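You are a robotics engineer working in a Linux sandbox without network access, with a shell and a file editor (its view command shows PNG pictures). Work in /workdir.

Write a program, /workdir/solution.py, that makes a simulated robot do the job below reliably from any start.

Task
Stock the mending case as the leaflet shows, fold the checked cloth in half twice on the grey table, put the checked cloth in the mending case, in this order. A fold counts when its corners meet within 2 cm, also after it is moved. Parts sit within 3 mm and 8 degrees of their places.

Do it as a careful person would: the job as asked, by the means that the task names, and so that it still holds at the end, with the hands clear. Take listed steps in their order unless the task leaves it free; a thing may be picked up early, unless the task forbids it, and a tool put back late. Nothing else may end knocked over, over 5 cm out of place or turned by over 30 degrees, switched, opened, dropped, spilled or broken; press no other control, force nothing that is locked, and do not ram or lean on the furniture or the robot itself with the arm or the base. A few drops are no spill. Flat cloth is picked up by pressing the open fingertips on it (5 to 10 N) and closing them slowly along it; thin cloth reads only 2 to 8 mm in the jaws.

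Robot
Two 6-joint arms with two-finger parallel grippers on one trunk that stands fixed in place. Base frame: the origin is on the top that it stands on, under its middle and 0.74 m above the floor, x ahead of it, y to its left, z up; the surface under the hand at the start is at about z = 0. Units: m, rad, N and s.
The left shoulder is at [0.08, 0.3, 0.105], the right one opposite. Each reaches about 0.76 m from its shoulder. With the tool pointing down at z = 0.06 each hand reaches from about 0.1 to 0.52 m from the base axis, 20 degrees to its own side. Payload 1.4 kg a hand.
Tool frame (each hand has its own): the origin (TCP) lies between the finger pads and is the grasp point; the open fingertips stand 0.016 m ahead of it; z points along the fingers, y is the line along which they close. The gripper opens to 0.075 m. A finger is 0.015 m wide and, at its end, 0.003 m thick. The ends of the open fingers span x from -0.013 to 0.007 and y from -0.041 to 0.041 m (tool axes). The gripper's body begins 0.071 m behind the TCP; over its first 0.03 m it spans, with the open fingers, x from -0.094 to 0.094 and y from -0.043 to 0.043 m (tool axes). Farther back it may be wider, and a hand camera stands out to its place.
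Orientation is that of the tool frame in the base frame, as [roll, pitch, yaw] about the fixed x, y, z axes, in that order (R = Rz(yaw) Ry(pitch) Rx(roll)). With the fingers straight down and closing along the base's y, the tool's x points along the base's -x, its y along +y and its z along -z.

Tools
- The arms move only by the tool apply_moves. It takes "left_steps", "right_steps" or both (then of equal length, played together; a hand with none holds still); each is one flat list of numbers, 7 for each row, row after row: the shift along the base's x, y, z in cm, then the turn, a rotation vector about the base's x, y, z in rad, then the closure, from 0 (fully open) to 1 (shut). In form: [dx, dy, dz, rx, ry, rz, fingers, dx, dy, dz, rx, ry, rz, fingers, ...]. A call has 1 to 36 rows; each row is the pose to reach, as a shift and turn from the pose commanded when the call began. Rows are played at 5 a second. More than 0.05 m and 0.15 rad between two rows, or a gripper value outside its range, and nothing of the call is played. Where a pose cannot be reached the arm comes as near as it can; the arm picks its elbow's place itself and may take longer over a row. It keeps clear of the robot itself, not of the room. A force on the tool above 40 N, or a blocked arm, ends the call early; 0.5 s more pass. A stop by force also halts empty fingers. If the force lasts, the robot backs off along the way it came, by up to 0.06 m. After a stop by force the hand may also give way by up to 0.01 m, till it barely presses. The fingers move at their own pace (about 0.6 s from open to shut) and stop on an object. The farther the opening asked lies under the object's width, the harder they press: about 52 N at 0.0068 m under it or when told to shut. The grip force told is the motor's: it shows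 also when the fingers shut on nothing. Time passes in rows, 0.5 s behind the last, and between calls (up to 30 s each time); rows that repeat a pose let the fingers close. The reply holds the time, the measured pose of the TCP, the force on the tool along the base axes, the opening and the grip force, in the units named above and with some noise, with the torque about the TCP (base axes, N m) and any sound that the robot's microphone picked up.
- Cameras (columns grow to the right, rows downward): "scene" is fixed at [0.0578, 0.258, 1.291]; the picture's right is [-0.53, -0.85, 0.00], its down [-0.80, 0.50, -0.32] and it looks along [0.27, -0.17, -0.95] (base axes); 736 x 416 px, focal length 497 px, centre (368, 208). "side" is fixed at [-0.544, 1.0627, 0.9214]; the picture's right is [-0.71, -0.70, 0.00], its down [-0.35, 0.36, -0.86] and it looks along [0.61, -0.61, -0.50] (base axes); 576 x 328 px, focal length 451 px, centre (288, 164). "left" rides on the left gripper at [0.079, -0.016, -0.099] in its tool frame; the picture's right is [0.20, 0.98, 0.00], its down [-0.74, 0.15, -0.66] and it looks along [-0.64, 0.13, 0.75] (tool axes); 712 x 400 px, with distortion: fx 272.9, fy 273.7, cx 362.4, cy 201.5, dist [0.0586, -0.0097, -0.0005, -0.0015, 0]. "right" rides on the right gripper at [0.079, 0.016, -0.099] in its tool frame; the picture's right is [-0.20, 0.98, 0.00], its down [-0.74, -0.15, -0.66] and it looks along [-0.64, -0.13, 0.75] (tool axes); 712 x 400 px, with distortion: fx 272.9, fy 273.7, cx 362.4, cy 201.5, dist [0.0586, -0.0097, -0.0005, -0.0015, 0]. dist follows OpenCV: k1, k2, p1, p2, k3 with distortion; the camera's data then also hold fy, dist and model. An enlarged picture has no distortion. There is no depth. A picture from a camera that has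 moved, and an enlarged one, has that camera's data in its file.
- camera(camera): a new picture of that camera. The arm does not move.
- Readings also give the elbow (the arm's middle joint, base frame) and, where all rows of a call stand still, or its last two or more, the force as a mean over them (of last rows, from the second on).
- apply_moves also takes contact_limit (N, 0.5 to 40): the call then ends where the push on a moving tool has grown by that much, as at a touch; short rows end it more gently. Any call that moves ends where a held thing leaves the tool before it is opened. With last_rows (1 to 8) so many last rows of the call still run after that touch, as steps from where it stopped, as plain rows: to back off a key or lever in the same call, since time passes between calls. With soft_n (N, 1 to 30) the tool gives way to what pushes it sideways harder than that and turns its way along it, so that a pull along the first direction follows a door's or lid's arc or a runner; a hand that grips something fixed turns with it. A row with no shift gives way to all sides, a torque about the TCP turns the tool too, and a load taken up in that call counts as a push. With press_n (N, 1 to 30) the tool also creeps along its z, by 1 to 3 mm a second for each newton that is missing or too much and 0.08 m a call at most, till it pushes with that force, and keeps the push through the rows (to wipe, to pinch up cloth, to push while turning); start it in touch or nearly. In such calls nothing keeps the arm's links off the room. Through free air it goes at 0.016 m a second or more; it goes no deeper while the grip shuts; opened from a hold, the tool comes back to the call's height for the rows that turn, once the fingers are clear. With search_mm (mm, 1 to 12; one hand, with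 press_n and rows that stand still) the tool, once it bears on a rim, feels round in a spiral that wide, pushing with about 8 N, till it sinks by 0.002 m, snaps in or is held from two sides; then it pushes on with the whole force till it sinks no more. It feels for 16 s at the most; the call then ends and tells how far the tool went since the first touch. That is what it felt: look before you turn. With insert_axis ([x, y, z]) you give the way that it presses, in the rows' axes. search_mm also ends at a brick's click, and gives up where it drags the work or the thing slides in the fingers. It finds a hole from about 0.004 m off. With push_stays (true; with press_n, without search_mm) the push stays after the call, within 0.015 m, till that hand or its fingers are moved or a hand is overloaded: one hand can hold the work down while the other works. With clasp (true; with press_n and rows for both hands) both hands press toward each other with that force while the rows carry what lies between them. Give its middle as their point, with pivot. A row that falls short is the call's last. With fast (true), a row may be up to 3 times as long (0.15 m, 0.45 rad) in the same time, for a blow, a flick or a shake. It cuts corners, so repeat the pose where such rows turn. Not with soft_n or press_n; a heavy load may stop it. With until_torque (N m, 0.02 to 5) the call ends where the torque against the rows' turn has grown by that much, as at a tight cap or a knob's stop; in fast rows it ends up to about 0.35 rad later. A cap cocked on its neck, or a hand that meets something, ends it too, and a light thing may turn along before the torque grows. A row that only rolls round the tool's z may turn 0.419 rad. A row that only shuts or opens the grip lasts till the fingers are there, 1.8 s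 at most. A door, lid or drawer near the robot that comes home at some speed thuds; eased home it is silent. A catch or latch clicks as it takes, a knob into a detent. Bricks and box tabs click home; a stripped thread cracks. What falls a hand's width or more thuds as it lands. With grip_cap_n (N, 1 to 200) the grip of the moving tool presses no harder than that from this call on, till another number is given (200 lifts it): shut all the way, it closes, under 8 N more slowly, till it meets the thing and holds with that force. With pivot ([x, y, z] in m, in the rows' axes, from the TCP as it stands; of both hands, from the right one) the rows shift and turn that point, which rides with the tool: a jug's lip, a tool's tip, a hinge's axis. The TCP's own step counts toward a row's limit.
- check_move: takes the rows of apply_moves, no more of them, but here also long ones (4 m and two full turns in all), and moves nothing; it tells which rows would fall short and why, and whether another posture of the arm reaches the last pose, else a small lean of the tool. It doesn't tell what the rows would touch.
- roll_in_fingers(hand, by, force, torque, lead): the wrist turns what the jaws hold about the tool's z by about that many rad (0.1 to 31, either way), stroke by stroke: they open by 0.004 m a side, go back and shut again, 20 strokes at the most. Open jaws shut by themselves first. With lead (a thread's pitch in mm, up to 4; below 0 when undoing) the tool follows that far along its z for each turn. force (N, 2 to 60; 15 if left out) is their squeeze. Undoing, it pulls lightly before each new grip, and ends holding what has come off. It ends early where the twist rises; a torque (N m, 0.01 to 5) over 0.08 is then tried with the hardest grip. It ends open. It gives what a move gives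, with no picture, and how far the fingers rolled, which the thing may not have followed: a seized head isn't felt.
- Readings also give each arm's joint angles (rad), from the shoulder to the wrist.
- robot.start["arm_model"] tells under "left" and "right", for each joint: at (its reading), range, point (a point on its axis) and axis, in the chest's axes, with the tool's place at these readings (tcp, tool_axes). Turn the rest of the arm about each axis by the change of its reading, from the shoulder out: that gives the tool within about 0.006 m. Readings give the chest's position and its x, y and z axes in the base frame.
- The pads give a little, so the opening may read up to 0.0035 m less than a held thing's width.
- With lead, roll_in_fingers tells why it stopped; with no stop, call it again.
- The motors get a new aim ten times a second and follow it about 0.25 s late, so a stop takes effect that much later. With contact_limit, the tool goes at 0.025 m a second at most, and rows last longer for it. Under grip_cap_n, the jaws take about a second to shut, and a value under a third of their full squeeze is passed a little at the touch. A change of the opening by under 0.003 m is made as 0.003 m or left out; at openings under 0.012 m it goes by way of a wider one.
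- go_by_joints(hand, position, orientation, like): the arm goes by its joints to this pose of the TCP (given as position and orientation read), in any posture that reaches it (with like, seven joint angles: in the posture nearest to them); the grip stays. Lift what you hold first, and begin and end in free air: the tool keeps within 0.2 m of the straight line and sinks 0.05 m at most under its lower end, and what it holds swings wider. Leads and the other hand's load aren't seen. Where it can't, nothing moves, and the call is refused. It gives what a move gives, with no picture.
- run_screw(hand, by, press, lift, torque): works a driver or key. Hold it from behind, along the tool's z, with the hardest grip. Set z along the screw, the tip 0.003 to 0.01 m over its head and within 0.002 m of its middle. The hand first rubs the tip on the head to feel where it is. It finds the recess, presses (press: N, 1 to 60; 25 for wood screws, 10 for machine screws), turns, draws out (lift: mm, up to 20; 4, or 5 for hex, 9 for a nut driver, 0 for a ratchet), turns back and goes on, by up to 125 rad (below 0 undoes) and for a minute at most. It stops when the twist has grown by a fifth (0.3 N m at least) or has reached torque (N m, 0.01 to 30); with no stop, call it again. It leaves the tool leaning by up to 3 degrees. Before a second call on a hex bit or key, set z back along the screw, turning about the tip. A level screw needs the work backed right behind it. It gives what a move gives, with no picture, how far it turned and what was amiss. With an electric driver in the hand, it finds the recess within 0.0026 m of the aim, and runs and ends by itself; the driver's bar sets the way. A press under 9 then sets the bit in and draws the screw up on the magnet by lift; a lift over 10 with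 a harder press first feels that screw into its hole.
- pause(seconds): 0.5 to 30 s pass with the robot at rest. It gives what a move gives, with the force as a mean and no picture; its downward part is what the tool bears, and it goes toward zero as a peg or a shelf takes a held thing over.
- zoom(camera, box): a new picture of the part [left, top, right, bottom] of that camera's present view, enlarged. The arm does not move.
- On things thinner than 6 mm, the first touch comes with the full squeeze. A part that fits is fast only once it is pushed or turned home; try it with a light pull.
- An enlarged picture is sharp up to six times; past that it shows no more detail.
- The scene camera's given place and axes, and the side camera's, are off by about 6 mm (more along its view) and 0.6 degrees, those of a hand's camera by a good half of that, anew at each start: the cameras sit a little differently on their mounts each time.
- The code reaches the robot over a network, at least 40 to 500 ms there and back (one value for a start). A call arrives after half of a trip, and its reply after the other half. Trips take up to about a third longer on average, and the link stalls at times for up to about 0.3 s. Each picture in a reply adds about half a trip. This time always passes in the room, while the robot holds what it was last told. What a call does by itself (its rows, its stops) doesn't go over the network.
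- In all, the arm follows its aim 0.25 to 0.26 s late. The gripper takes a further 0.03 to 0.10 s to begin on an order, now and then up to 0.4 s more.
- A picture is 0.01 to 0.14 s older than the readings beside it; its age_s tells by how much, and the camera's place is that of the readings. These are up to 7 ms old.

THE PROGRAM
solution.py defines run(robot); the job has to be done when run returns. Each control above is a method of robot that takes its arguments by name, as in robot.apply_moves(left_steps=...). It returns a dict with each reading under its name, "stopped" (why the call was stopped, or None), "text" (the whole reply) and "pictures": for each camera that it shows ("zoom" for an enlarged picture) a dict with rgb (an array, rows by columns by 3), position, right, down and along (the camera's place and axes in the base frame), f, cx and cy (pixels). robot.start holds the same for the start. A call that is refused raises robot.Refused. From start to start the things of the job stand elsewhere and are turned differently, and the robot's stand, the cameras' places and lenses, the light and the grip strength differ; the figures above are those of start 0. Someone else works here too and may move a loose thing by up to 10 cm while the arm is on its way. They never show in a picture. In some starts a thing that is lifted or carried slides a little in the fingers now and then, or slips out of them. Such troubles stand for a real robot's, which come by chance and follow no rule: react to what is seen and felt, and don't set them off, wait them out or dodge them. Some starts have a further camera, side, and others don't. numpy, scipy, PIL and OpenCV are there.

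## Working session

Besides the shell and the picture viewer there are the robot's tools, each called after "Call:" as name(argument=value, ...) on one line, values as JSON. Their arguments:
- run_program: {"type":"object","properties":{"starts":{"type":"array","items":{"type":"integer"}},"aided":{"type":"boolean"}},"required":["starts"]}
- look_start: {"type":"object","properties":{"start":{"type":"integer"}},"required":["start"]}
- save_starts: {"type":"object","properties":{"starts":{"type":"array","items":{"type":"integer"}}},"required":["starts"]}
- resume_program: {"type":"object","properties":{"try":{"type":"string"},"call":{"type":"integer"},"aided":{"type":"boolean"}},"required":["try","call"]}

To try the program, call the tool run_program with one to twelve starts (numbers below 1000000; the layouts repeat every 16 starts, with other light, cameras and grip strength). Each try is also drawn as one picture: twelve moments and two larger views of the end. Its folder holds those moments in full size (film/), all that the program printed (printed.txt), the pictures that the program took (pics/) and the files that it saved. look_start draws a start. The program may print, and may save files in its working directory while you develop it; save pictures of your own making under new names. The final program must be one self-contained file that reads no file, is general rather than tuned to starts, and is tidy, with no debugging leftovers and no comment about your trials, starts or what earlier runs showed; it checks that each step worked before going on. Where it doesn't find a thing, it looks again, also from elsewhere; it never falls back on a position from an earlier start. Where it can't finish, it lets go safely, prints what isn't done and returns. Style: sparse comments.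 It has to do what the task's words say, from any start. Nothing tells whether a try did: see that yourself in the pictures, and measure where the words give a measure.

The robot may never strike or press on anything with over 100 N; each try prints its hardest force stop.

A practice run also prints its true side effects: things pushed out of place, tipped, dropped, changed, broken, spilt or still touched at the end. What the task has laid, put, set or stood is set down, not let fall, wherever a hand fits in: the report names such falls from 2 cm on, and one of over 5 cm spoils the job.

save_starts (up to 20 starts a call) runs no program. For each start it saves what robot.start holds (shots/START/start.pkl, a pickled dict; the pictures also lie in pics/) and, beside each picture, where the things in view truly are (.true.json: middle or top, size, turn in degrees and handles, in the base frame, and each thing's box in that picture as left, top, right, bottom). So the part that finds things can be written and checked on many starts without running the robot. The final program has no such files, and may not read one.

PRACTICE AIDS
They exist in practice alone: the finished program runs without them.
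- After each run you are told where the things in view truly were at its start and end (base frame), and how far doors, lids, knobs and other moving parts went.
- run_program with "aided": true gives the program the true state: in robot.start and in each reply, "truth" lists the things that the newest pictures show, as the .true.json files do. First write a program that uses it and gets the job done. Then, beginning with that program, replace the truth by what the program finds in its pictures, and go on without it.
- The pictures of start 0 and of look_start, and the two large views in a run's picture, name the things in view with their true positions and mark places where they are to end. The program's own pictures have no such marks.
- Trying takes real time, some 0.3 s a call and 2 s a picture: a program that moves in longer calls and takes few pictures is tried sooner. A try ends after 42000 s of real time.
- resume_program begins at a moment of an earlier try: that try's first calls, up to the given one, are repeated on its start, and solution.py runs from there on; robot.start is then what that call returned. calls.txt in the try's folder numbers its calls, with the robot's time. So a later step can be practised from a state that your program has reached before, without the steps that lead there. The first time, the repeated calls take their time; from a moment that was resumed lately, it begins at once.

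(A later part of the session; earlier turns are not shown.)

View /workdir/v/a.png

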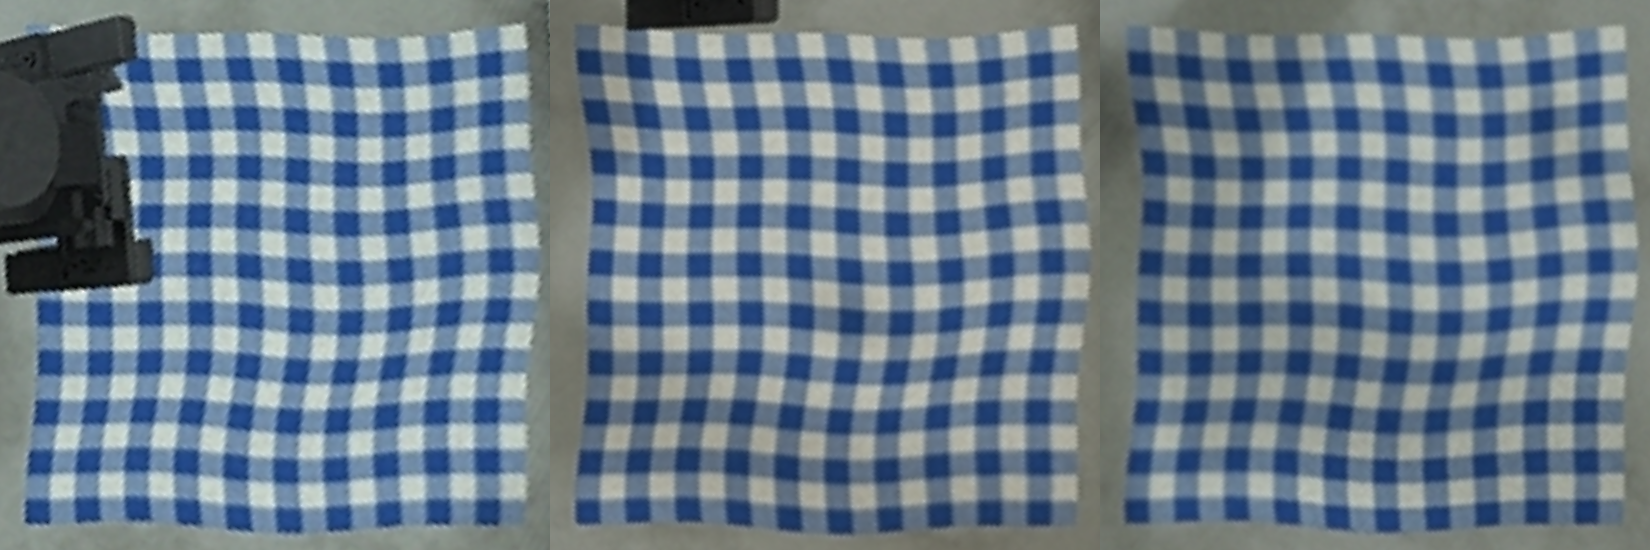

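```bash
cd /workdir && sed -n 76,125p src/2_vision.py | grep -A8 -E "def (blueness|shows)"; sed -n 105,115p src/5_robot.py; grep -A4 -E "^def (span|grid)" src/1_geometry.py; cat > t72.py <<'E'
from devlib import *
import re,os
CHECK=CLOTH/20
def fit_checks(view, corner, stripes, reach=.04, N=2.6, lam=4):
    step=.001
    steps = np.arange(-.008, reach + N*CHECK, step); wave = np.sin(PI * np.arange(step/2, N*CHECK, step) / CHECK)
    wave=np.tanh(3*wave)
    pattern = np.add.outer(*np.outer(stripes, wave)).astype(np.float32)
    fits = []
    for first, second in product(span(.3, .1), repeat=2):
        axes = np.array([rot(first * Z) @ X, rot(second * Z) @ Y])
        wide=np.arange(-.02, reach+.012 + N*CHECK, step)
        spots = (grid(wide, wide) @ axes).reshape(len(wide), -1, 3)
        pixels = view.project(apply(corner, spots))
        seen = np.diff(tint(lookup(view.soft, pixels)))[..., 0]
        seen = np.where(view.shows(pixels), seen, seen.mean()).astype(np.float32)
        likeness = cv2.matchTemplate(seen, pattern, cv2.TM_CCOEFF_NORMED)
        spots = spots[:len(likeness), :len(likeness)]
        scores = likeness - lam * spots.clip(0).sum(-1) - (spots.min(-1)<-.008) - (spots.max(-1)>reach)
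        best = np.unravel_index(scores.argmax(), scores.shape)
        fits.append((scores[best], likeness[best], spots[best]))
    return max(fits, key=lambda fit: fit[0])[1:]
if __name__=='__main__':
  f=lambda v:','.join('%d'%round(x*1000) for x in v)
  for d in sorted(os.listdir('runs')):
    if not re.match(sys.argv[1],d): continue
    V=runviews(d); tcase=truecase(int(d.split('start')[1])%16); o=[]
    cor=lambda m:apply(m['case']@inverse(tcase),[c for c in m['truth'] if 'own_corners' in c][0]['own_corners'])
    def folded(m):
        try: C=cor(m)
        except IndexError: return False
        return norm(C-C[0]).max()<.07
    S=[m for m in V if m['camera']=='scene' and 'survey' in m['who'] and folded(m)][:1]+[m for m in V if m['camera']=='left' and 'leave' in m['who'] and folded(m) and d>'143'][-1:]
    for m in S:
        v=load(m); C=cor(m); k=find_corner([v],flat(C[1]),X,Y)
        if k is None: o.append('none'); continue
        s,e=fit_checks(v,pose(k+.008*Z),(-1,1))
        o.append(f"{m['camera'][0]} out {f((k-C.min(0))[:2])} e {f(e[:2])} ncc {s:.2f} err {f((k+e-C[0])[:2])}".ljust(44))
    print(d[:3],d[9:].ljust(3),'true',f((C[0]-C.min(0))).ljust(9),*o)
E
time python3 t72.py '14[1235]'
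```

```text
    def shows(self, pixels):
        return lookup(self.free, pixels) > .5

    def scale(self, points):
        """Pixels per metre."""
        return self.focal / np.maximum((points - self.eye) @ self.frame[:3, 2], .03)

    def reduced(self, factor):
        if factor > .8:
--
    def blueness(self):
        red, blue = self.tints
        return np.clip((blue - red - .06) / .1, 0, 1) * (blue > .03) * (self.soft.mean(2) > .15 * self.level)

    def colour(self, name):
        if name not in self.maps:
            red, blue, red_room, blue_room, dark, bright = COLOURS[name]
            light = np.log(self.soft.mean(2) / self.level + .01)
            off = (((self.tints[0] - red) / red_room) ** 2 + ((self.tints[1] - blue) / blue_room) ** 2
    def look(self, points=None):
        fingers = [[[x, side * (self.gap / 2 + y), z] for x, z in FINGER for y in (0, finger_thickness(z))]
                   for side in (1, -1)]
        body = grid([-.098, 0], [-.06, .06], [-.064, -.09])
        screens = [apply(inverse(self.mount), corners) for corners in (*fingers, body)]
        view, given = self.camera.take(self.tool @ self.mount, screens, points)
        self.read_pose = given @ inverse(self.given_mount)
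        view.frame = self.tool @ self.mount
        keep(view, self.camera)  #D
        return view

def grid(*axes):
    return np.stack(np.meshgrid(*axes, indexing='ij'), -1).reshape(-1, len(axes)).astype(float)


def span(reach, step):
    return np.arange(-round(reach / step), round(reach / step) + 1) * step


def line(start, end, step=.02, turn=.1, rows=1):
141 0   true 6,2,5     s out 1,-4 e 3,-2 ncc 0.87 err -2,-7        
141 13  true 18,0,3    s out 3,-4 e 12,-1 ncc 0.89 err -3,-4       
141 2   true 5,5,6     s out -3,-1 e 6,0 ncc 0.90 err -2,-6        
141 29  true 0,12,9    s out -2,4 e 3,5 ncc 0.91 err 0,-3          
141 45  true 3,4,6     s out -4,1 e 7,-1 ncc 0.88 err 0,-4         
141 6   true 3,4,6    
141 61  true 8,7,9     s out -3,-1 e 11,0 ncc 0.84 err 0,-9        
141 9   true 0,8,7     s out -2,1 e 2,4 ncc 0.91 err 0,-3          
142 32  true 16,0,4    s out 7,-4 e 8,2 ncc 0.93 err -1,-2         
142 33  true 0,10,10   s out 4,-2 e -2,10 ncc 0.88 err 2,-3        
142 34  true 0,15,17   s out 3,6 e -4,-1 ncc 0.81 err -1,-10       
142 35  true 3,16,6    s out -2,-4 e 4,17 ncc 0.94 err -1,-3       
142 36  true 5,4,11    s out -1,-1 e 6,-2 ncc 0.86 err 1,-8        
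142 37  true 7,4,6     s out -4,-4 e 9,-2 ncc 0.77 err -2,-10      
142 38  true 3,11,23   s out -4,-1 e 0,-1 ncc 0.85 err -7,-13      
142 39  true 0,2,9     s out -4,1 e 6,-1 ncc 0.91 err 2,-3         
142 40  true 0,12,10   s out 3,-11 e -4,19 ncc 0.92 err -1,-4      
142 41  true 9,0,9     s out -1,3 e 8,-4 ncc 0.93 err -1,-2        
142 42  true 5,0,12    s out -4,0 e 8,-3 ncc 0.89 err -1,-3        
142 43  true 6,0,8     s out -2,0 e 7,-4 ncc 0.89 err -1,-4        
143 0   true 13,0,8    s out 2,-2 e 8,1 ncc 0.85 err -3,-1          l out 4,-7 e 7,4 ncc 0.85 err -2,-3         
143 109 true 1,7,16    s out -2,0 e 4,0 ncc 0.89 err 1,-7           l out -5,-1 e 5,0 ncc 0.86 err -1,-8        
143 125 true 10,17,34  s out 0,-1 e 28,12 ncc 0.88 err 18,-6        l out -1,0 e 26,12 ncc 0.88 err 15,-5       
143 13  true 16,0,9    s out -2,-1 e 19,-1 ncc 0.93 err 0,-2        l out -2,-6 e 18,2 ncc 0.92 err 0,-4        
143 2   true 9,3,13    s out 0,-3 e 10,2 ncc 0.93 err 0,-4          l out -1,-8 e 12,7 ncc 0.91 err 3,-4        
143 29  true 6,1,12    s out -2,-2 e 8,1 ncc 0.92 err -1,-2         l out -1,-7 e 7,5 ncc 0.89 err 0,-3         
143 45  true 1,0,9     s out 2,-2 e 1,0 ncc 0.94 err 2,-2           l out 1,-7 e 2,4 ncc 0.93 err 2,-3          
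143 6   true 37,0,12   s out -3,-9 e 40,9 ncc 0.89 err 0,0          l out -3,-3 e 39,2 ncc 0.91 err -1,-1       
143 61  true 22,0,13   s out 0,-5 e 20,0 ncc 0.92 err -2,-5         l out 0,-11 e 22,6 ncc 0.93 err 0,-5        
143 77  true 1,13,12   s out -2,-1 e 0,11 ncc 0.85 err -2,-2        l out -5,-4 e 34,20 ncc 0.95 err 28,3       
143 9   true 27,8,12   s out -3,-1 e 26,7 ncc 0.90 err -4,-2        l out -1,-8 e -6,26 ncc 0.78 err -34,10     
143 93  true 2,1,11    s out -3,-2 e 7,-1 ncc 0.93 err 2,-4         l out -3,-6 e 6,3 ncc 0.92 err 1,-5         
145 0   true 37,3,15   s out -4,-1 e 38,4 ncc 0.92 err -3,-1        l out -5,-5 e 39,6 ncc 0.90 err -2,-2       
145 109 true 0,7,8     s out 1,0 e 0,5 ncc 0.94 err 2,-1            l out 0,-3 e -1,8 ncc 0.93 err 0,-2         
145 125 true 8,9,11    s out 1,-6 e 4,17 ncc 0.87 err -3,2          l out 1,-9 e 3,19 ncc 0.86 err -4,1         
145 13  true 13,0,9    s out 3,-3 e 10,1 ncc 0.94 err -1,-2         l out 1,-6 e 12,5 ncc 0.94 err 1,-2         
145 2   true 9,0,14    s out -2,0 e 9,-2 ncc 0.93 err -3,-3         l out 2,-12 e 5,9 ncc 0.87 err -2,-3        
145 29  true 6,0,12    s out -5,3 e 9,-7 ncc 0.91 err -2,-4         l out -3,-7 e 10,0 ncc 0.91 err 0,-7        
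145 45  true 1,7,9     s out 2,-4 e -3,10 ncc 0.90 err -2,-1        l out 2,-7 e -3,12 ncc 0.86 err -2,-2       
145 6   true 15,0,15   s out 5,-17 e 11,11 ncc 0.88 err 2,-6        l out -1,-7 e 15,2 ncc 0.89 err -1,-6       
145 61  true 5,0,9     s out -3,-2 e 7,-2 ncc 0.92 err -1,-3        l out 0,-8 e 5,4 ncc 0.90 err 0,-3          
145 77  true 3,4,14    s out -1,-4 e 2,9 ncc 0.87 err -2,1          l out -2,-6 e 2,11 ncc 0.81 err -4,1        
145 9   true 3,3,10    s out -5,1 e 6,0 ncc 0.91 err -3,-3          l out -7,-4 e 8,4 ncc 0.88 err -1,-3        
145 93  true 8,1,11    s out 2,-3 e 7,1 ncc 0.92 err 1,-3           l out 2,-6 e 6,4 ncc 0.92 err 0,-3          
real	0m9.241s
user	0m9.190s
sys	0m0.161s
```

```bash
cd /workdir && cat > e.py <<'E'
from ed import *
f='7_cloth.py'
sub(f,"CLOTH, LAYER = .333, .00105","CLOTH, CHECK, LAYER = .333, .01665, .00105")
sub(f,'''

# ----------------------------------------------------------------- folding
''','''

def fit_checks(view, corner, stripes, reach):
    """Find the top layer's corner by its checks, within reach of the given frame, whose x and y run along the edges.

    The stripes are 1 or -1 for each axis: whether the cloth begins with a blue one. Returns score, place and axes.
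    """
    wave = np.tanh(3 * np.sin(PI * np.arange(.0005, 2.6 * CHECK, .001) / CHECK))
    pattern = np.add.outer(*np.outer(stripes, wave)).astype(np.float32)
    steps, fits = np.arange(-.02, reach + .012 + 2.6 * CHECK, .001), []
    for first, second in product(span(.3, .1), repeat=2):
        axes = np.array([rot(first * Z) @ X, rot(second * Z) @ Y])
        spots = (grid(steps, steps) @ axes).reshape(len(steps), -1, 3)
        pixels = view.project(apply(corner, spots))
        shade = np.diff(tint(lookup(view.soft, pixels)))[..., 0]
        likeness = cv2.matchTemplate(np.where(view.shows(pixels), shade, shade.mean()), pattern, cv2.TM_CCOEFF_NORMED)
        spots = spots[:len(likeness), :len(likeness)].reshape(-1, 3)
        scores = likeness.ravel() - 4 * spots.clip(0).sum(1) - (spots.min(1) < -.008) - (spots.max(1) > reach)
        fits.append((scores.max(), apply(corner, spots[scores.argmax()]), axes @ corner[:3, :3].T))
    return max(fits, key=lambda fit: fit[0])


def margin(view, corner, inward, along):
    """How far lower layers stand out beyond an edge of the top layer, next to its corner."""
    outward = np.arange(0, .05, .001)
    blue = cloth_evidence([view], corner + grid(-outward, np.arange(0, 2 * CHECK, .001)) @ [inward, along]) > 0
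    return outward[blue.reshape(len(outward), -1).mean(1) > .25].max(initial=0)


# ----------------------------------------------------------------- folding
''')
sub(f,'''            self.arrange(self.beside + [.3, .16, 0], 0)
''','''            self.arrange(self.beside + [.3, .16, 0], 0)
            self.learn_stripes()
''')
sub(f,'''    def pinch_peak(self, arm, depth):''','''    def see_corner(self, toward):
        """A close view of the cloth's corner on this side, and the corner's frame."""
        corner = max(self.sheet.corners(), key=lambda each: place(each) @ toward)
        guess = self.room.grounded(place(corner))
        view = self.rig.look(apply(corner, grid([-.06, .12], [-.06, .12], [0])))
        found = find_corner([view], guess, *corner[:3, :2].T, .02)
        return view, pose(guess if found is None else found, corner)

    def learn_stripes(self):
        """The corner that ends on top has the opposite stripes of the far right one, and its edges change places."""
        view, corner = self.see_corner(X - Y)
        stripes = max(product((1, -1), repeat=2), key=lambda each: fit_checks(view, corner, each, .008)[0])
        self.stripes = -np.flip(stripes)
        dev('NOTE stripes', self.stripes)  #D

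    def see_top_layer(self):
        """The top layer's free corner, the directions of its edges, and the margins of the lower layers."""
        self.survey()
        view, outline = self.see_corner(place(self.sheet.frame) - self.peak)
        score, corner, axes = fit_checks(view, shifted(outline, .007 * Z), self.stripes, .045)
        corner = corner - .007 * Z
        margins = np.array([margin(view, corner, *pair) for pair in (axes, axes[::-1])])
        dev_top(self.rig, outline, corner, score, margins)  #D
        return corner, axes, margins

    def knead(self, arm, corner, inward, stops, force, step=0.):
        """Press both fingertips on the cloth and take them through pairs of places on a line. The outer one is a step lower."""
        yaw = heading(np.cross(inward, Z))
        yaw += PI * (np.cos(yaw - heading(arm.outward(corner))) < 0)

        def tool(outer, inner, height):
            matrix = rot(step / (inner - outer) * np.cross(inward, Z)) @ hand_down(yaw)
            return arm.leaning([at_tip(corner + (outer + inner) / 2 * inward + height * Z, matrix)])[0]

        way = np.vstack([np.linspace(*pair, 5)[[0, 1, 2, 3, 4, 4]] for pair in zip(stops, stops[1:])])
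        ramp = [(.02, 0), (.012, 0), (.006, 0), (.004, .4), (.004, .8), (.004, 1)]
        rows = [(*stops[0], *row) for row in ramp] + [(*pair, .004, 1) for pair in way] + [(*stops[-1], *row) for row in ramp[::-1]]
        arm.set_opening(stops[0][1] - stops[0][0])
        arm.travel(tool(*stops[0], .045))
        arm.settle(tool(*stops[0], .028))
        if T.get('mid'): arm.follow([arm.pressing(tool(*row), share * force) for *row, share in rows[:12]], [inner - outer for outer, inner, *_ in rows[:12]]); arm.look(); rows = rows[12:]  #D
        arm.follow([arm.pressing(tool(*row), share * force) for *row, share in rows], [inner - outer for outer, inner, *_ in rows])
        arm.glide(tool(*stops[-1], .045))
        arm.look()  #D

    def square_corners(self, arm):
        """Draw a lagging top layer up to the edge, and bend the curl out of the free corners."""
        corner, axes, margins = self.see_top_layer()
        for _ in range(3):
            lag, (inward, along) = margins.max(), axes[np.argsort(-margins)]
            if lag < T['lag']:
                break
            self.knead(arm, corner + .022 * along, inward, [(.004 - lag, .026), (.004 - lag, .03 - lag)], 7, .002)
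            corner, axes, margins = self.see_top_layer()
        for depth in T['crimps']:
            self.knead(arm, corner, unit(axes.sum(0)), np.array([(0, .041), (.024, .041), (.002, .041)]) + depth, PINCH_FORCE)
            corner, axes, margins = self.see_top_layer()

    def pinch_peak(self, arm, depth):''')
sub(f,'''    def facing(self, direction):''','''    def corners(self):
        return [edge @ pose(-width / 2 * Y) for edge, _, width in self.edges()]

    def facing(self, direction):''')
sub(f,'''        peak = min((edge @ pose(-width / 2 * Y, rot(PI / 4 * Z)) for edge, _, width in self.sheet.edges()),
                   key=lambda corner: norm(place(corner) - self.peak))
''','''        peak = min(self.sheet.corners(), key=lambda corner: norm(place(corner) - self.peak)) @ pose(0 * Z, rot(PI / 4 * Z))
''')
sub(f,'''        if self.peak is None:
            self.arrange(flat(apply(self.tray, [.275, .02, 0])), -PI / 2, .025)
            self.peak = place(self.sheet.frame) + CLOTH / 4 * (X - Y)
''','''        if self.overhang() > .22:
            self.arrange(flat(apply(self.tray, [.275, .02, 0])), -PI / 2, .025)
            self.peak = place(self.sheet.frame) + CLOTH / 4 * (X - Y)
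''')
sub(f,'''            folds += 1
''','''            folds += 1
        self.peak = place(self.sheet.frame) + CLOTH / 4 * (X + Y)
''')
sub(f,"T = dict(roll=1,","T = dict(lag=.011, crimps=(.009, .006), roll=1,")
sub(f,"INSETS, SPLAYS, STRETCH = 2, (.028, .027)","INSETS, SPLAYS, STRETCH = 2, (.028, .029)")
E
python3 e.py; cat >> src/dev_hooks.py <<'E'
def dev_top(rig, outline, corner, score, margins):
    C = true_corners(rig); f = lambda v: ','.join('%d' % round(x * 1000) for x in v)
    if C is None: return dev('G s%.2f' % score, 'm', f(margins))
    R = (C - C[1:3].mean(0)) @ outline[:3, :3]
    dev('G', f'0:{f(R[0])} 3:{f(R[3])}', 'M%.0f' % (norm(C[:, None] - C).max() * 1000), 's%.2f' % score, 'e' + f(((corner - C[0]) @ outline[:3, :3])[:2]), 'm' + f(margins))
E
cat x/c18.py; cat src/8_run.py; grep -n "TRAY_\w* *[,=]\|CASE_SIDE *[,=]" src/3_room.py | head
```

```text
def run(robot):
  try:
    n,rig=ready(robot); T.update(now=1,room=1); T.update(VAR.get(n,{})); dev('VAR',VAR.get(n)); virtual_parts(rig); f=Folder(rig)
    f.persist(f.fold_twice); f.persist(f.stow)
  except Exception as e: dev('CRASH',repr(e),[(x.name,x.lineno) for x in traceback.extract_tb(e.__traceback__)])


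# ----------------------------------------------------------------- the job

def run(robot):
    rig = Rig(robot)
    ahead, faults = ['stock the case', 'fold the cloth twice', 'put the cloth in the case'], []
    try:
        learn_room(rig)
        faults += Stocker(rig).stock_all()
        ahead.pop(0)
        folder = Folder(rig)
        save_state(folder, rig, 'stocked')  #D
        for step in (folder.fold_twice, folder.stow):
            folder.persist(step)
            ahead.pop(0)
        if folder.sheet.folds(.025, .85) != 2:
            faults.append('the corners of the folded cloth may not meet within 2 cm')
    except Trouble as trouble:
        faults.append(f'{", ".join(ahead)} ({trouble})')
    dev('END', faults)  #D
    print('Not done: ' + '; '.join(faults) if faults else 'Done.')
41:    boxes = [([CASE_FRONT, -1, 0], [TRAY_FRONT, CASE_SIDE, BOARD]),
42:             ([TRAY_FRONT, -1, 0], [CASE_BACK, CASE_SIDE, TRAY_FLOOR]),
43:             ([TRAY_FRONT, -1, 0], [TRAY_FRONT + WALL, CASE_SIDE, WALL_TOP]),
44:             ([CASE_BACK - WALL, -1, 0], [CASE_BACK, CASE_SIDE, WALL_TOP]),
45:             ([TRAY_FRONT, CASE_SIDE - WALL, 0], [CASE_BACK, CASE_SIDE, WALL_TOP])]
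106:        return flat(points) + np.multiply.outer(inside * np.where(x < TRAY_FRONT, BOARD, TRAY_FLOOR), Z)
```

```bash
cd /workdir && cat > e.py <<'E'
from ed import *
f='7_cloth.py'
sub(f,"        if self.overhang() > .22:","        if self.peak is None:")
sub(f,"        self.peak = place(self.sheet.frame) + CLOTH / 4 * (X + Y)\n","")
sub(f,"-np.flip(stripes)","-np.array(stripes)")
sub(f,"The corner that ends on top has the opposite stripes of the far right one, and its edges change places.","The corner that ends on top has the opposite stripes of the far right one.")
sub(f,"def see_top_layer(self):","def see_top_layer(self, toward):")
sub(f,"self.see_corner(place(self.sheet.frame) - self.peak)","self.see_corner(toward)")
sub(f,"self.see_top_layer()","self.see_top_layer(toward)",0)
sub(f,"def square_corners(self, arm):","def square_corners(self, arm, toward):")
sub(f,"self.sheet = self.peak = None","self.sheet = self.stripes = self.peak = None")
E
python3 e.py; cat > x/c22.py <<'E'

def run(robot):
  try:
    n,rig=ready(robot); T.update(now=1,room=1,mid=1); T.update(VAR.get(n,{})); dev('VAR',VAR.get(n)); virtual_parts(rig); f=Folder(rig)
    f.persist(f.fold_twice); f.persist(lambda: f.square_corners(rig.left, -X - Y)); save_state(f, rig, 'square'); f.persist(f.stow); dev('G TRAY'); T.update(crimps=(.007,)); f.persist(lambda: f.square_corners(rig.right, Y - X))
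  except Exception as e: dev('CRASH',repr(e),[(x.name,x.lineno) for x in traceback.extract_tb(e.__traceback__)])
E
sed -i "s/G\['find_sheet'\]=fs;/G['find_sheet']=fs; G['fit_checks']=lambda v,c,s,r:(1,c[:3,3],c[:3,:2].T); G['margin']=lambda *a:np.random.rand()*.025;/" mock.py
echo 'VAR={}' > x/var.py; python3 bx.py x/var.py x/c22.py && python3 -u mock.py 0 13 2 9 2>&1 | grep -v "pinch'\|slide \["; cat > t73.py <<'E'
from devlib import *
import re,os
f=lambda v:','.join('%d'%round(x*1000) for x in v); o=[]
for d in sorted(os.listdir('runs')):
    if not re.match(sys.argv[1],d): continue
    V=runviews(d); tcase=truecase(int(d.split('start')[1])%16)
    cor=lambda m:apply(m['case']@inverse(tcase),[c for c in m['truth'] if 'own_corners' in c][0]['own_corners'])
    def folded(m):
        try: C=cor(m)
        except IndexError: return False
        return norm(C-C[0]).max()<.07
    for m in [m for m in V if m['camera']=='scene' and 'survey' in m['who'] and folded(m)][:1]:
        v=load(m); C=cor(m); k=find_corner([v],flat(C[1]),X,Y)
        s,c,ax=fit_checks(v,pose(k+.007*Z),(-1,1),.045); c=c-.007*Z
        o.append(f"{d[9:]}: {f((C[0]-C.min(0))[:2])} -> {f([margin(v,c,*p) for p in (ax,ax[::-1])])}")
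print(' | '.join(o))
E
python3 t73.py '14[235]'
```

```text
2597 lines
== 0
35 69s  TIGHT r ['fold', 'make', 'go', 'carry'] 4 [ 0.49 -0.02  0.03] own 209 range 0.43
150 343s  TIGHT r ['stow', 'draw_in', 'pinch_peak', 'follow'] -13 [ 0.37 -0.06  0.01] own 175 range 0.55
151 345s  TIGHT r ['stow', 'draw_in', 'pinch_peak', 'squeeze'] -13 [ 0.37 -0.05  0.01] own 176 range 0.56
152 349s  TIGHT r ['stow', 'draw_in', 'pinch_peak', 'carry'] -11 [ 0.36 -0.04  0.01] own 160 range 0.47
153 351s  TIGHT r ['persist', 'stow', 'draw_in', 'carry'] 6 [ 0.47 -0.    0.04] own 93 range 0.11
163 380s  TIGHT r ['knead', 'settle', 'quiver', 'follow'] 11 [ 0.39 -0.04  0.03] own 149 range 0.2
164 383s  TIGHT r ['<lambda>', 'square_corners', 'knead', 'follow'] -4 [ 0.4  -0.04  0.  ] own 158 range 0.26
165 386s  TIGHT r ['<lambda>', 'square_corners', 'knead', 'follow'] -4 [ 0.38 -0.07  0.  ] own 155 range 0.22
173 402s  TIGHT r ['<lambda>', 'square_corners', 'knead', 'follow'] -4 [ 0.38 -0.08  0.  ] own 170 range 0.46
174 405s  TIGHT r ['<lambda>', 'square_corners', 'knead', 'follow'] -4 [ 0.35 -0.07  0.  ] own 170 range 0.49
182 419s  TIGHT r ['<lambda>', 'square_corners', 'knead', 'follow'] -3 [ 0.39 -0.03  0.02] own 126 range 0.32
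183 423s  TIGHT r ['<lambda>', 'square_corners', 'knead', 'follow'] -3 [ 0.37 -0.07  0.  ] own 126 range 0.32
== 13
5 3s  TIGHT r ['go_to_any', 'gets_to', 'travel', 'follow'] -29 [ 0.15 -0.72  0.29] own 153 range 0.22
177 402s  TIGHT r ['stow', 'draw_in', 'pinch_peak', 'follow'] 7 [ 0.55 -0.06  0.01] own 104 range 0.16
178 404s  TIGHT r ['stow', 'draw_in', 'pinch_peak', 'squeeze'] 11 [ 0.55 -0.06  0.01] own 129 range 0.29
193 443s  TIGHT r ['<lambda>', 'square_corners', 'knead', 'follow'] -4 [ 0.28 -0.21  0.02] own 135 range 0.61
194 446s  TIGHT r ['<lambda>', 'square_corners', 'knead', 'follow'] -4 [ 0.32 -0.23  0.  ] own 135 range 0.63
202 463s  TIGHT r ['<lambda>', 'square_corners', 'knead', 'follow'] -4 [ 0.32 -0.23  0.  ] own 93 range 0.53
203 466s  TIGHT r ['<lambda>', 'square_corners', 'knead', 'follow'] -4 [ 0.32 -0.23  0.  ] own 93 range 0.53
== 2
150 344s  TIGHT r ['stow', 'draw_in', 'pinch_peak', 'follow'] 0 [ 0.56 -0.12  0.02] own 126 range 0.24
151 346s  TIGHT r ['stow', 'draw_in', 'pinch_peak', 'squeeze'] 4 [ 0.55 -0.12  0.02] own 146 range 0.36
163 378s  TIGHT r ['knead', 'settle', 'quiver', 'follow'] 9 [ 0.3  -0.3   0.03] own 142 range 0.52
164 382s  TIGHT r ['<lambda>', 'square_corners', 'knead', 'follow'] -6 [ 0.28 -0.3   0.  ] own 126 range 0.59
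165 385s  TIGHT r ['<lambda>', 'square_corners', 'knead', 'follow'] -4 [ 0.29 -0.32  0.01] own 126 range 0.62
172 398s  TIGHT r ['knead', 'settle', 'quiver', 'follow'] 11 [ 0.3  -0.3   0.03] own 144 range 0.52
173 401s  TIGHT r ['<lambda>', 'square_corners', 'knead', 'follow'] -5 [ 0.28 -0.3   0.  ] own 129 range 0.59
174 404s  TIGHT r ['<lambda>', 'square_corners', 'knead', 'follow'] -4 [ 0.29 -0.3   0.01] own 129 range 0.62
182 422s  TIGHT r ['<lambda>', 'square_corners', 'knead', 'follow'] -4 [ 0.32 -0.29  0.  ] own 117 range 0.52
183 425s  TIGHT r ['<lambda>', 'square_corners', 'knead', 'follow'] -4 [ 0.35 -0.3   0.  ] own 118 range 0.52
== 9
64 143s  TIGHT l ['fold', 'arrange', 'slide', 'carry'] 130 [ 0.46 -0.05  0.1 ] own 93 range 0.0
66 145s  TIGHT l ['go_to_any', 'gets_to', 'travel', 'follow'] 98 [0.55 0.12 0.2 ] own 94 range 0.02
168 371s  TIGHT r ['stow', 'draw_in', 'pinch_peak', 'follow'] 8 [ 0.57 -0.09  0.01] own 116 range 0.18
182 408s  TIGHT r ['<lambda>', 'square_corners', 'knead', 'follow'] -4 [ 0.36 -0.24  0.  ] own 129 range 0.46
183 411s  TIGHT r ['<lambda>', 'square_corners', 'knead', 'follow'] -4 [ 0.36 -0.27  0.  ] own 130 range 0.46
32: 16,0 -> 6,2 | 33: 0,10 -> 1,13 | 34: 0,15 -> 0,0 | 35: 3,16 -> 12,14 | 36: 5,4 -> 14,4 | 37: 7,4 -> 32,13 | 38: 3,11 -> 3,6 | 39: 0,2 -> 5,5 | 40: 0,12 -> 12,10 | 41: 9,0 -> 8,0 | 42: 5,0 -> 10,2 | 43: 6,0 -> 10,3 | 0: 13,0 -> 11,3 | 109: 1,7 -> 6,7 | 125: 10,17 -> 34,20 | 13: 16,0 -> 19,3 | 2: 9,3 -> 14,3 | 29: 6,1 -> 11,3 | 45: 1,0 -> 2,4 | 6: 37,0 -> 32,12 | 61: 22,0 -> 22,0 | 77: 1,13 -> 9,13 | 9: 27,8 -> 28,12 | 93: 2,1 -> 7,5 | 0: 37,3 -> 35,7 | 109: 0,7 -> 1,9 | 125: 8,9 -> 14,14 | 13: 13,0 -> 0,3 | 2: 9,0 -> 10,1 | 29: 6,0 -> 11,1 | 45: 1,7 -> 5,12 | 6: 15,0 -> 19,9 | 61: 5,0 -> 11,2 | 77: 3,4 -> 7,9 | 9: 3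,3 -> 8,6 | 93: 8,1 -> 8,5
```

```bash
cd /workdir && cat > e.py <<'E'
from ed import *
f='7_cloth.py'
between(f,"def margin(view","# ----------------------------------------------------------------- folding","")
sub(f,"- 4 * spots.clip","- 7 * spots.clip")
sub(f,"np.array([margin(view, corner, *pair) for pair in (axes, axes[::-1])])","apply(inverse(outline), corner)[:2]")
E
python3 e.py; grep -n -B6 -A3 "^# -* folding" src/7_cloth.py;  python3 bx.py x/var.py x/c22.py && python3 -u mock.py 0 2>&1 | grep -v "pinch'\|knead"
```

```text
112-        spots = spots[:len(likeness), :len(likeness)].reshape(-1, 3)
113-        scores = likeness.ravel() - 7 * spots.clip(0).sum(1) - (spots.min(1) < -.008) - (spots.max(1) > reach)
114-        fits.append((scores.max(), apply(corner, spots[scores.argmax()]), axes @ corner[:3, :3].T))
115-    return max(fits, key=lambda fit: fit[0])
116-
117-
118:# ----------------------------------------------------------------- folding
119-
120-PINCH_FORCE, PEAK_FORCE, PIN_FORCE = 9, 18, 3.5
121-T = dict(lag=.011, crimps=(.009, .006), roll=1, first=.042, fan=(.78,), half=.164)  #D
2590 lines
== 0
16 27s  slide [0.3    0.1698 0.    ] -0.2 left right [0.33 0.34 0.29 0.29] [0.33 0.1  0.25 0.06] expect sheet [307. 174.] 0.02 [340. 340.] 0.93
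35 69s  TIGHT r ['fold', 'make', 'go', 'carry'] 4 [ 0.49 -0.02  0.03] own 209 range 0.43
67 151s  slide [0.285  0.1348 0.    ] -1.5708 left right [0.32 0.3  0.4  0.13] [0.32 0.06 0.16 0.13] expect sheet [288. 135.] -1.50 [166. 333.] 1.00
142 327s  slide [0.4243 0.1348 0.    ] -1.5708 left [0.32 0.22 0.5  0.17] expect sheet [448. 138.] -1.51 [166. 166.] 1.00
150 343s  TIGHT r ['stow', 'draw_in', 'pinch_peak', 'follow'] -13 [ 0.37 -0.06  0.01] own 175 range 0.55
151 345s  TIGHT r ['stow', 'draw_in', 'pinch_peak', 'squeeze'] -13 [ 0.37 -0.05  0.01] own 176 range 0.56
152 349s  TIGHT r ['stow', 'draw_in', 'pinch_peak', 'carry'] -11 [ 0.36 -0.04  0.01] own 160 range 0.47
153 351s  TIGHT r ['persist', 'stow', 'draw_in', 'carry'] 6 [ 0.47 -0.    0.04] own 93 range 0.11
```

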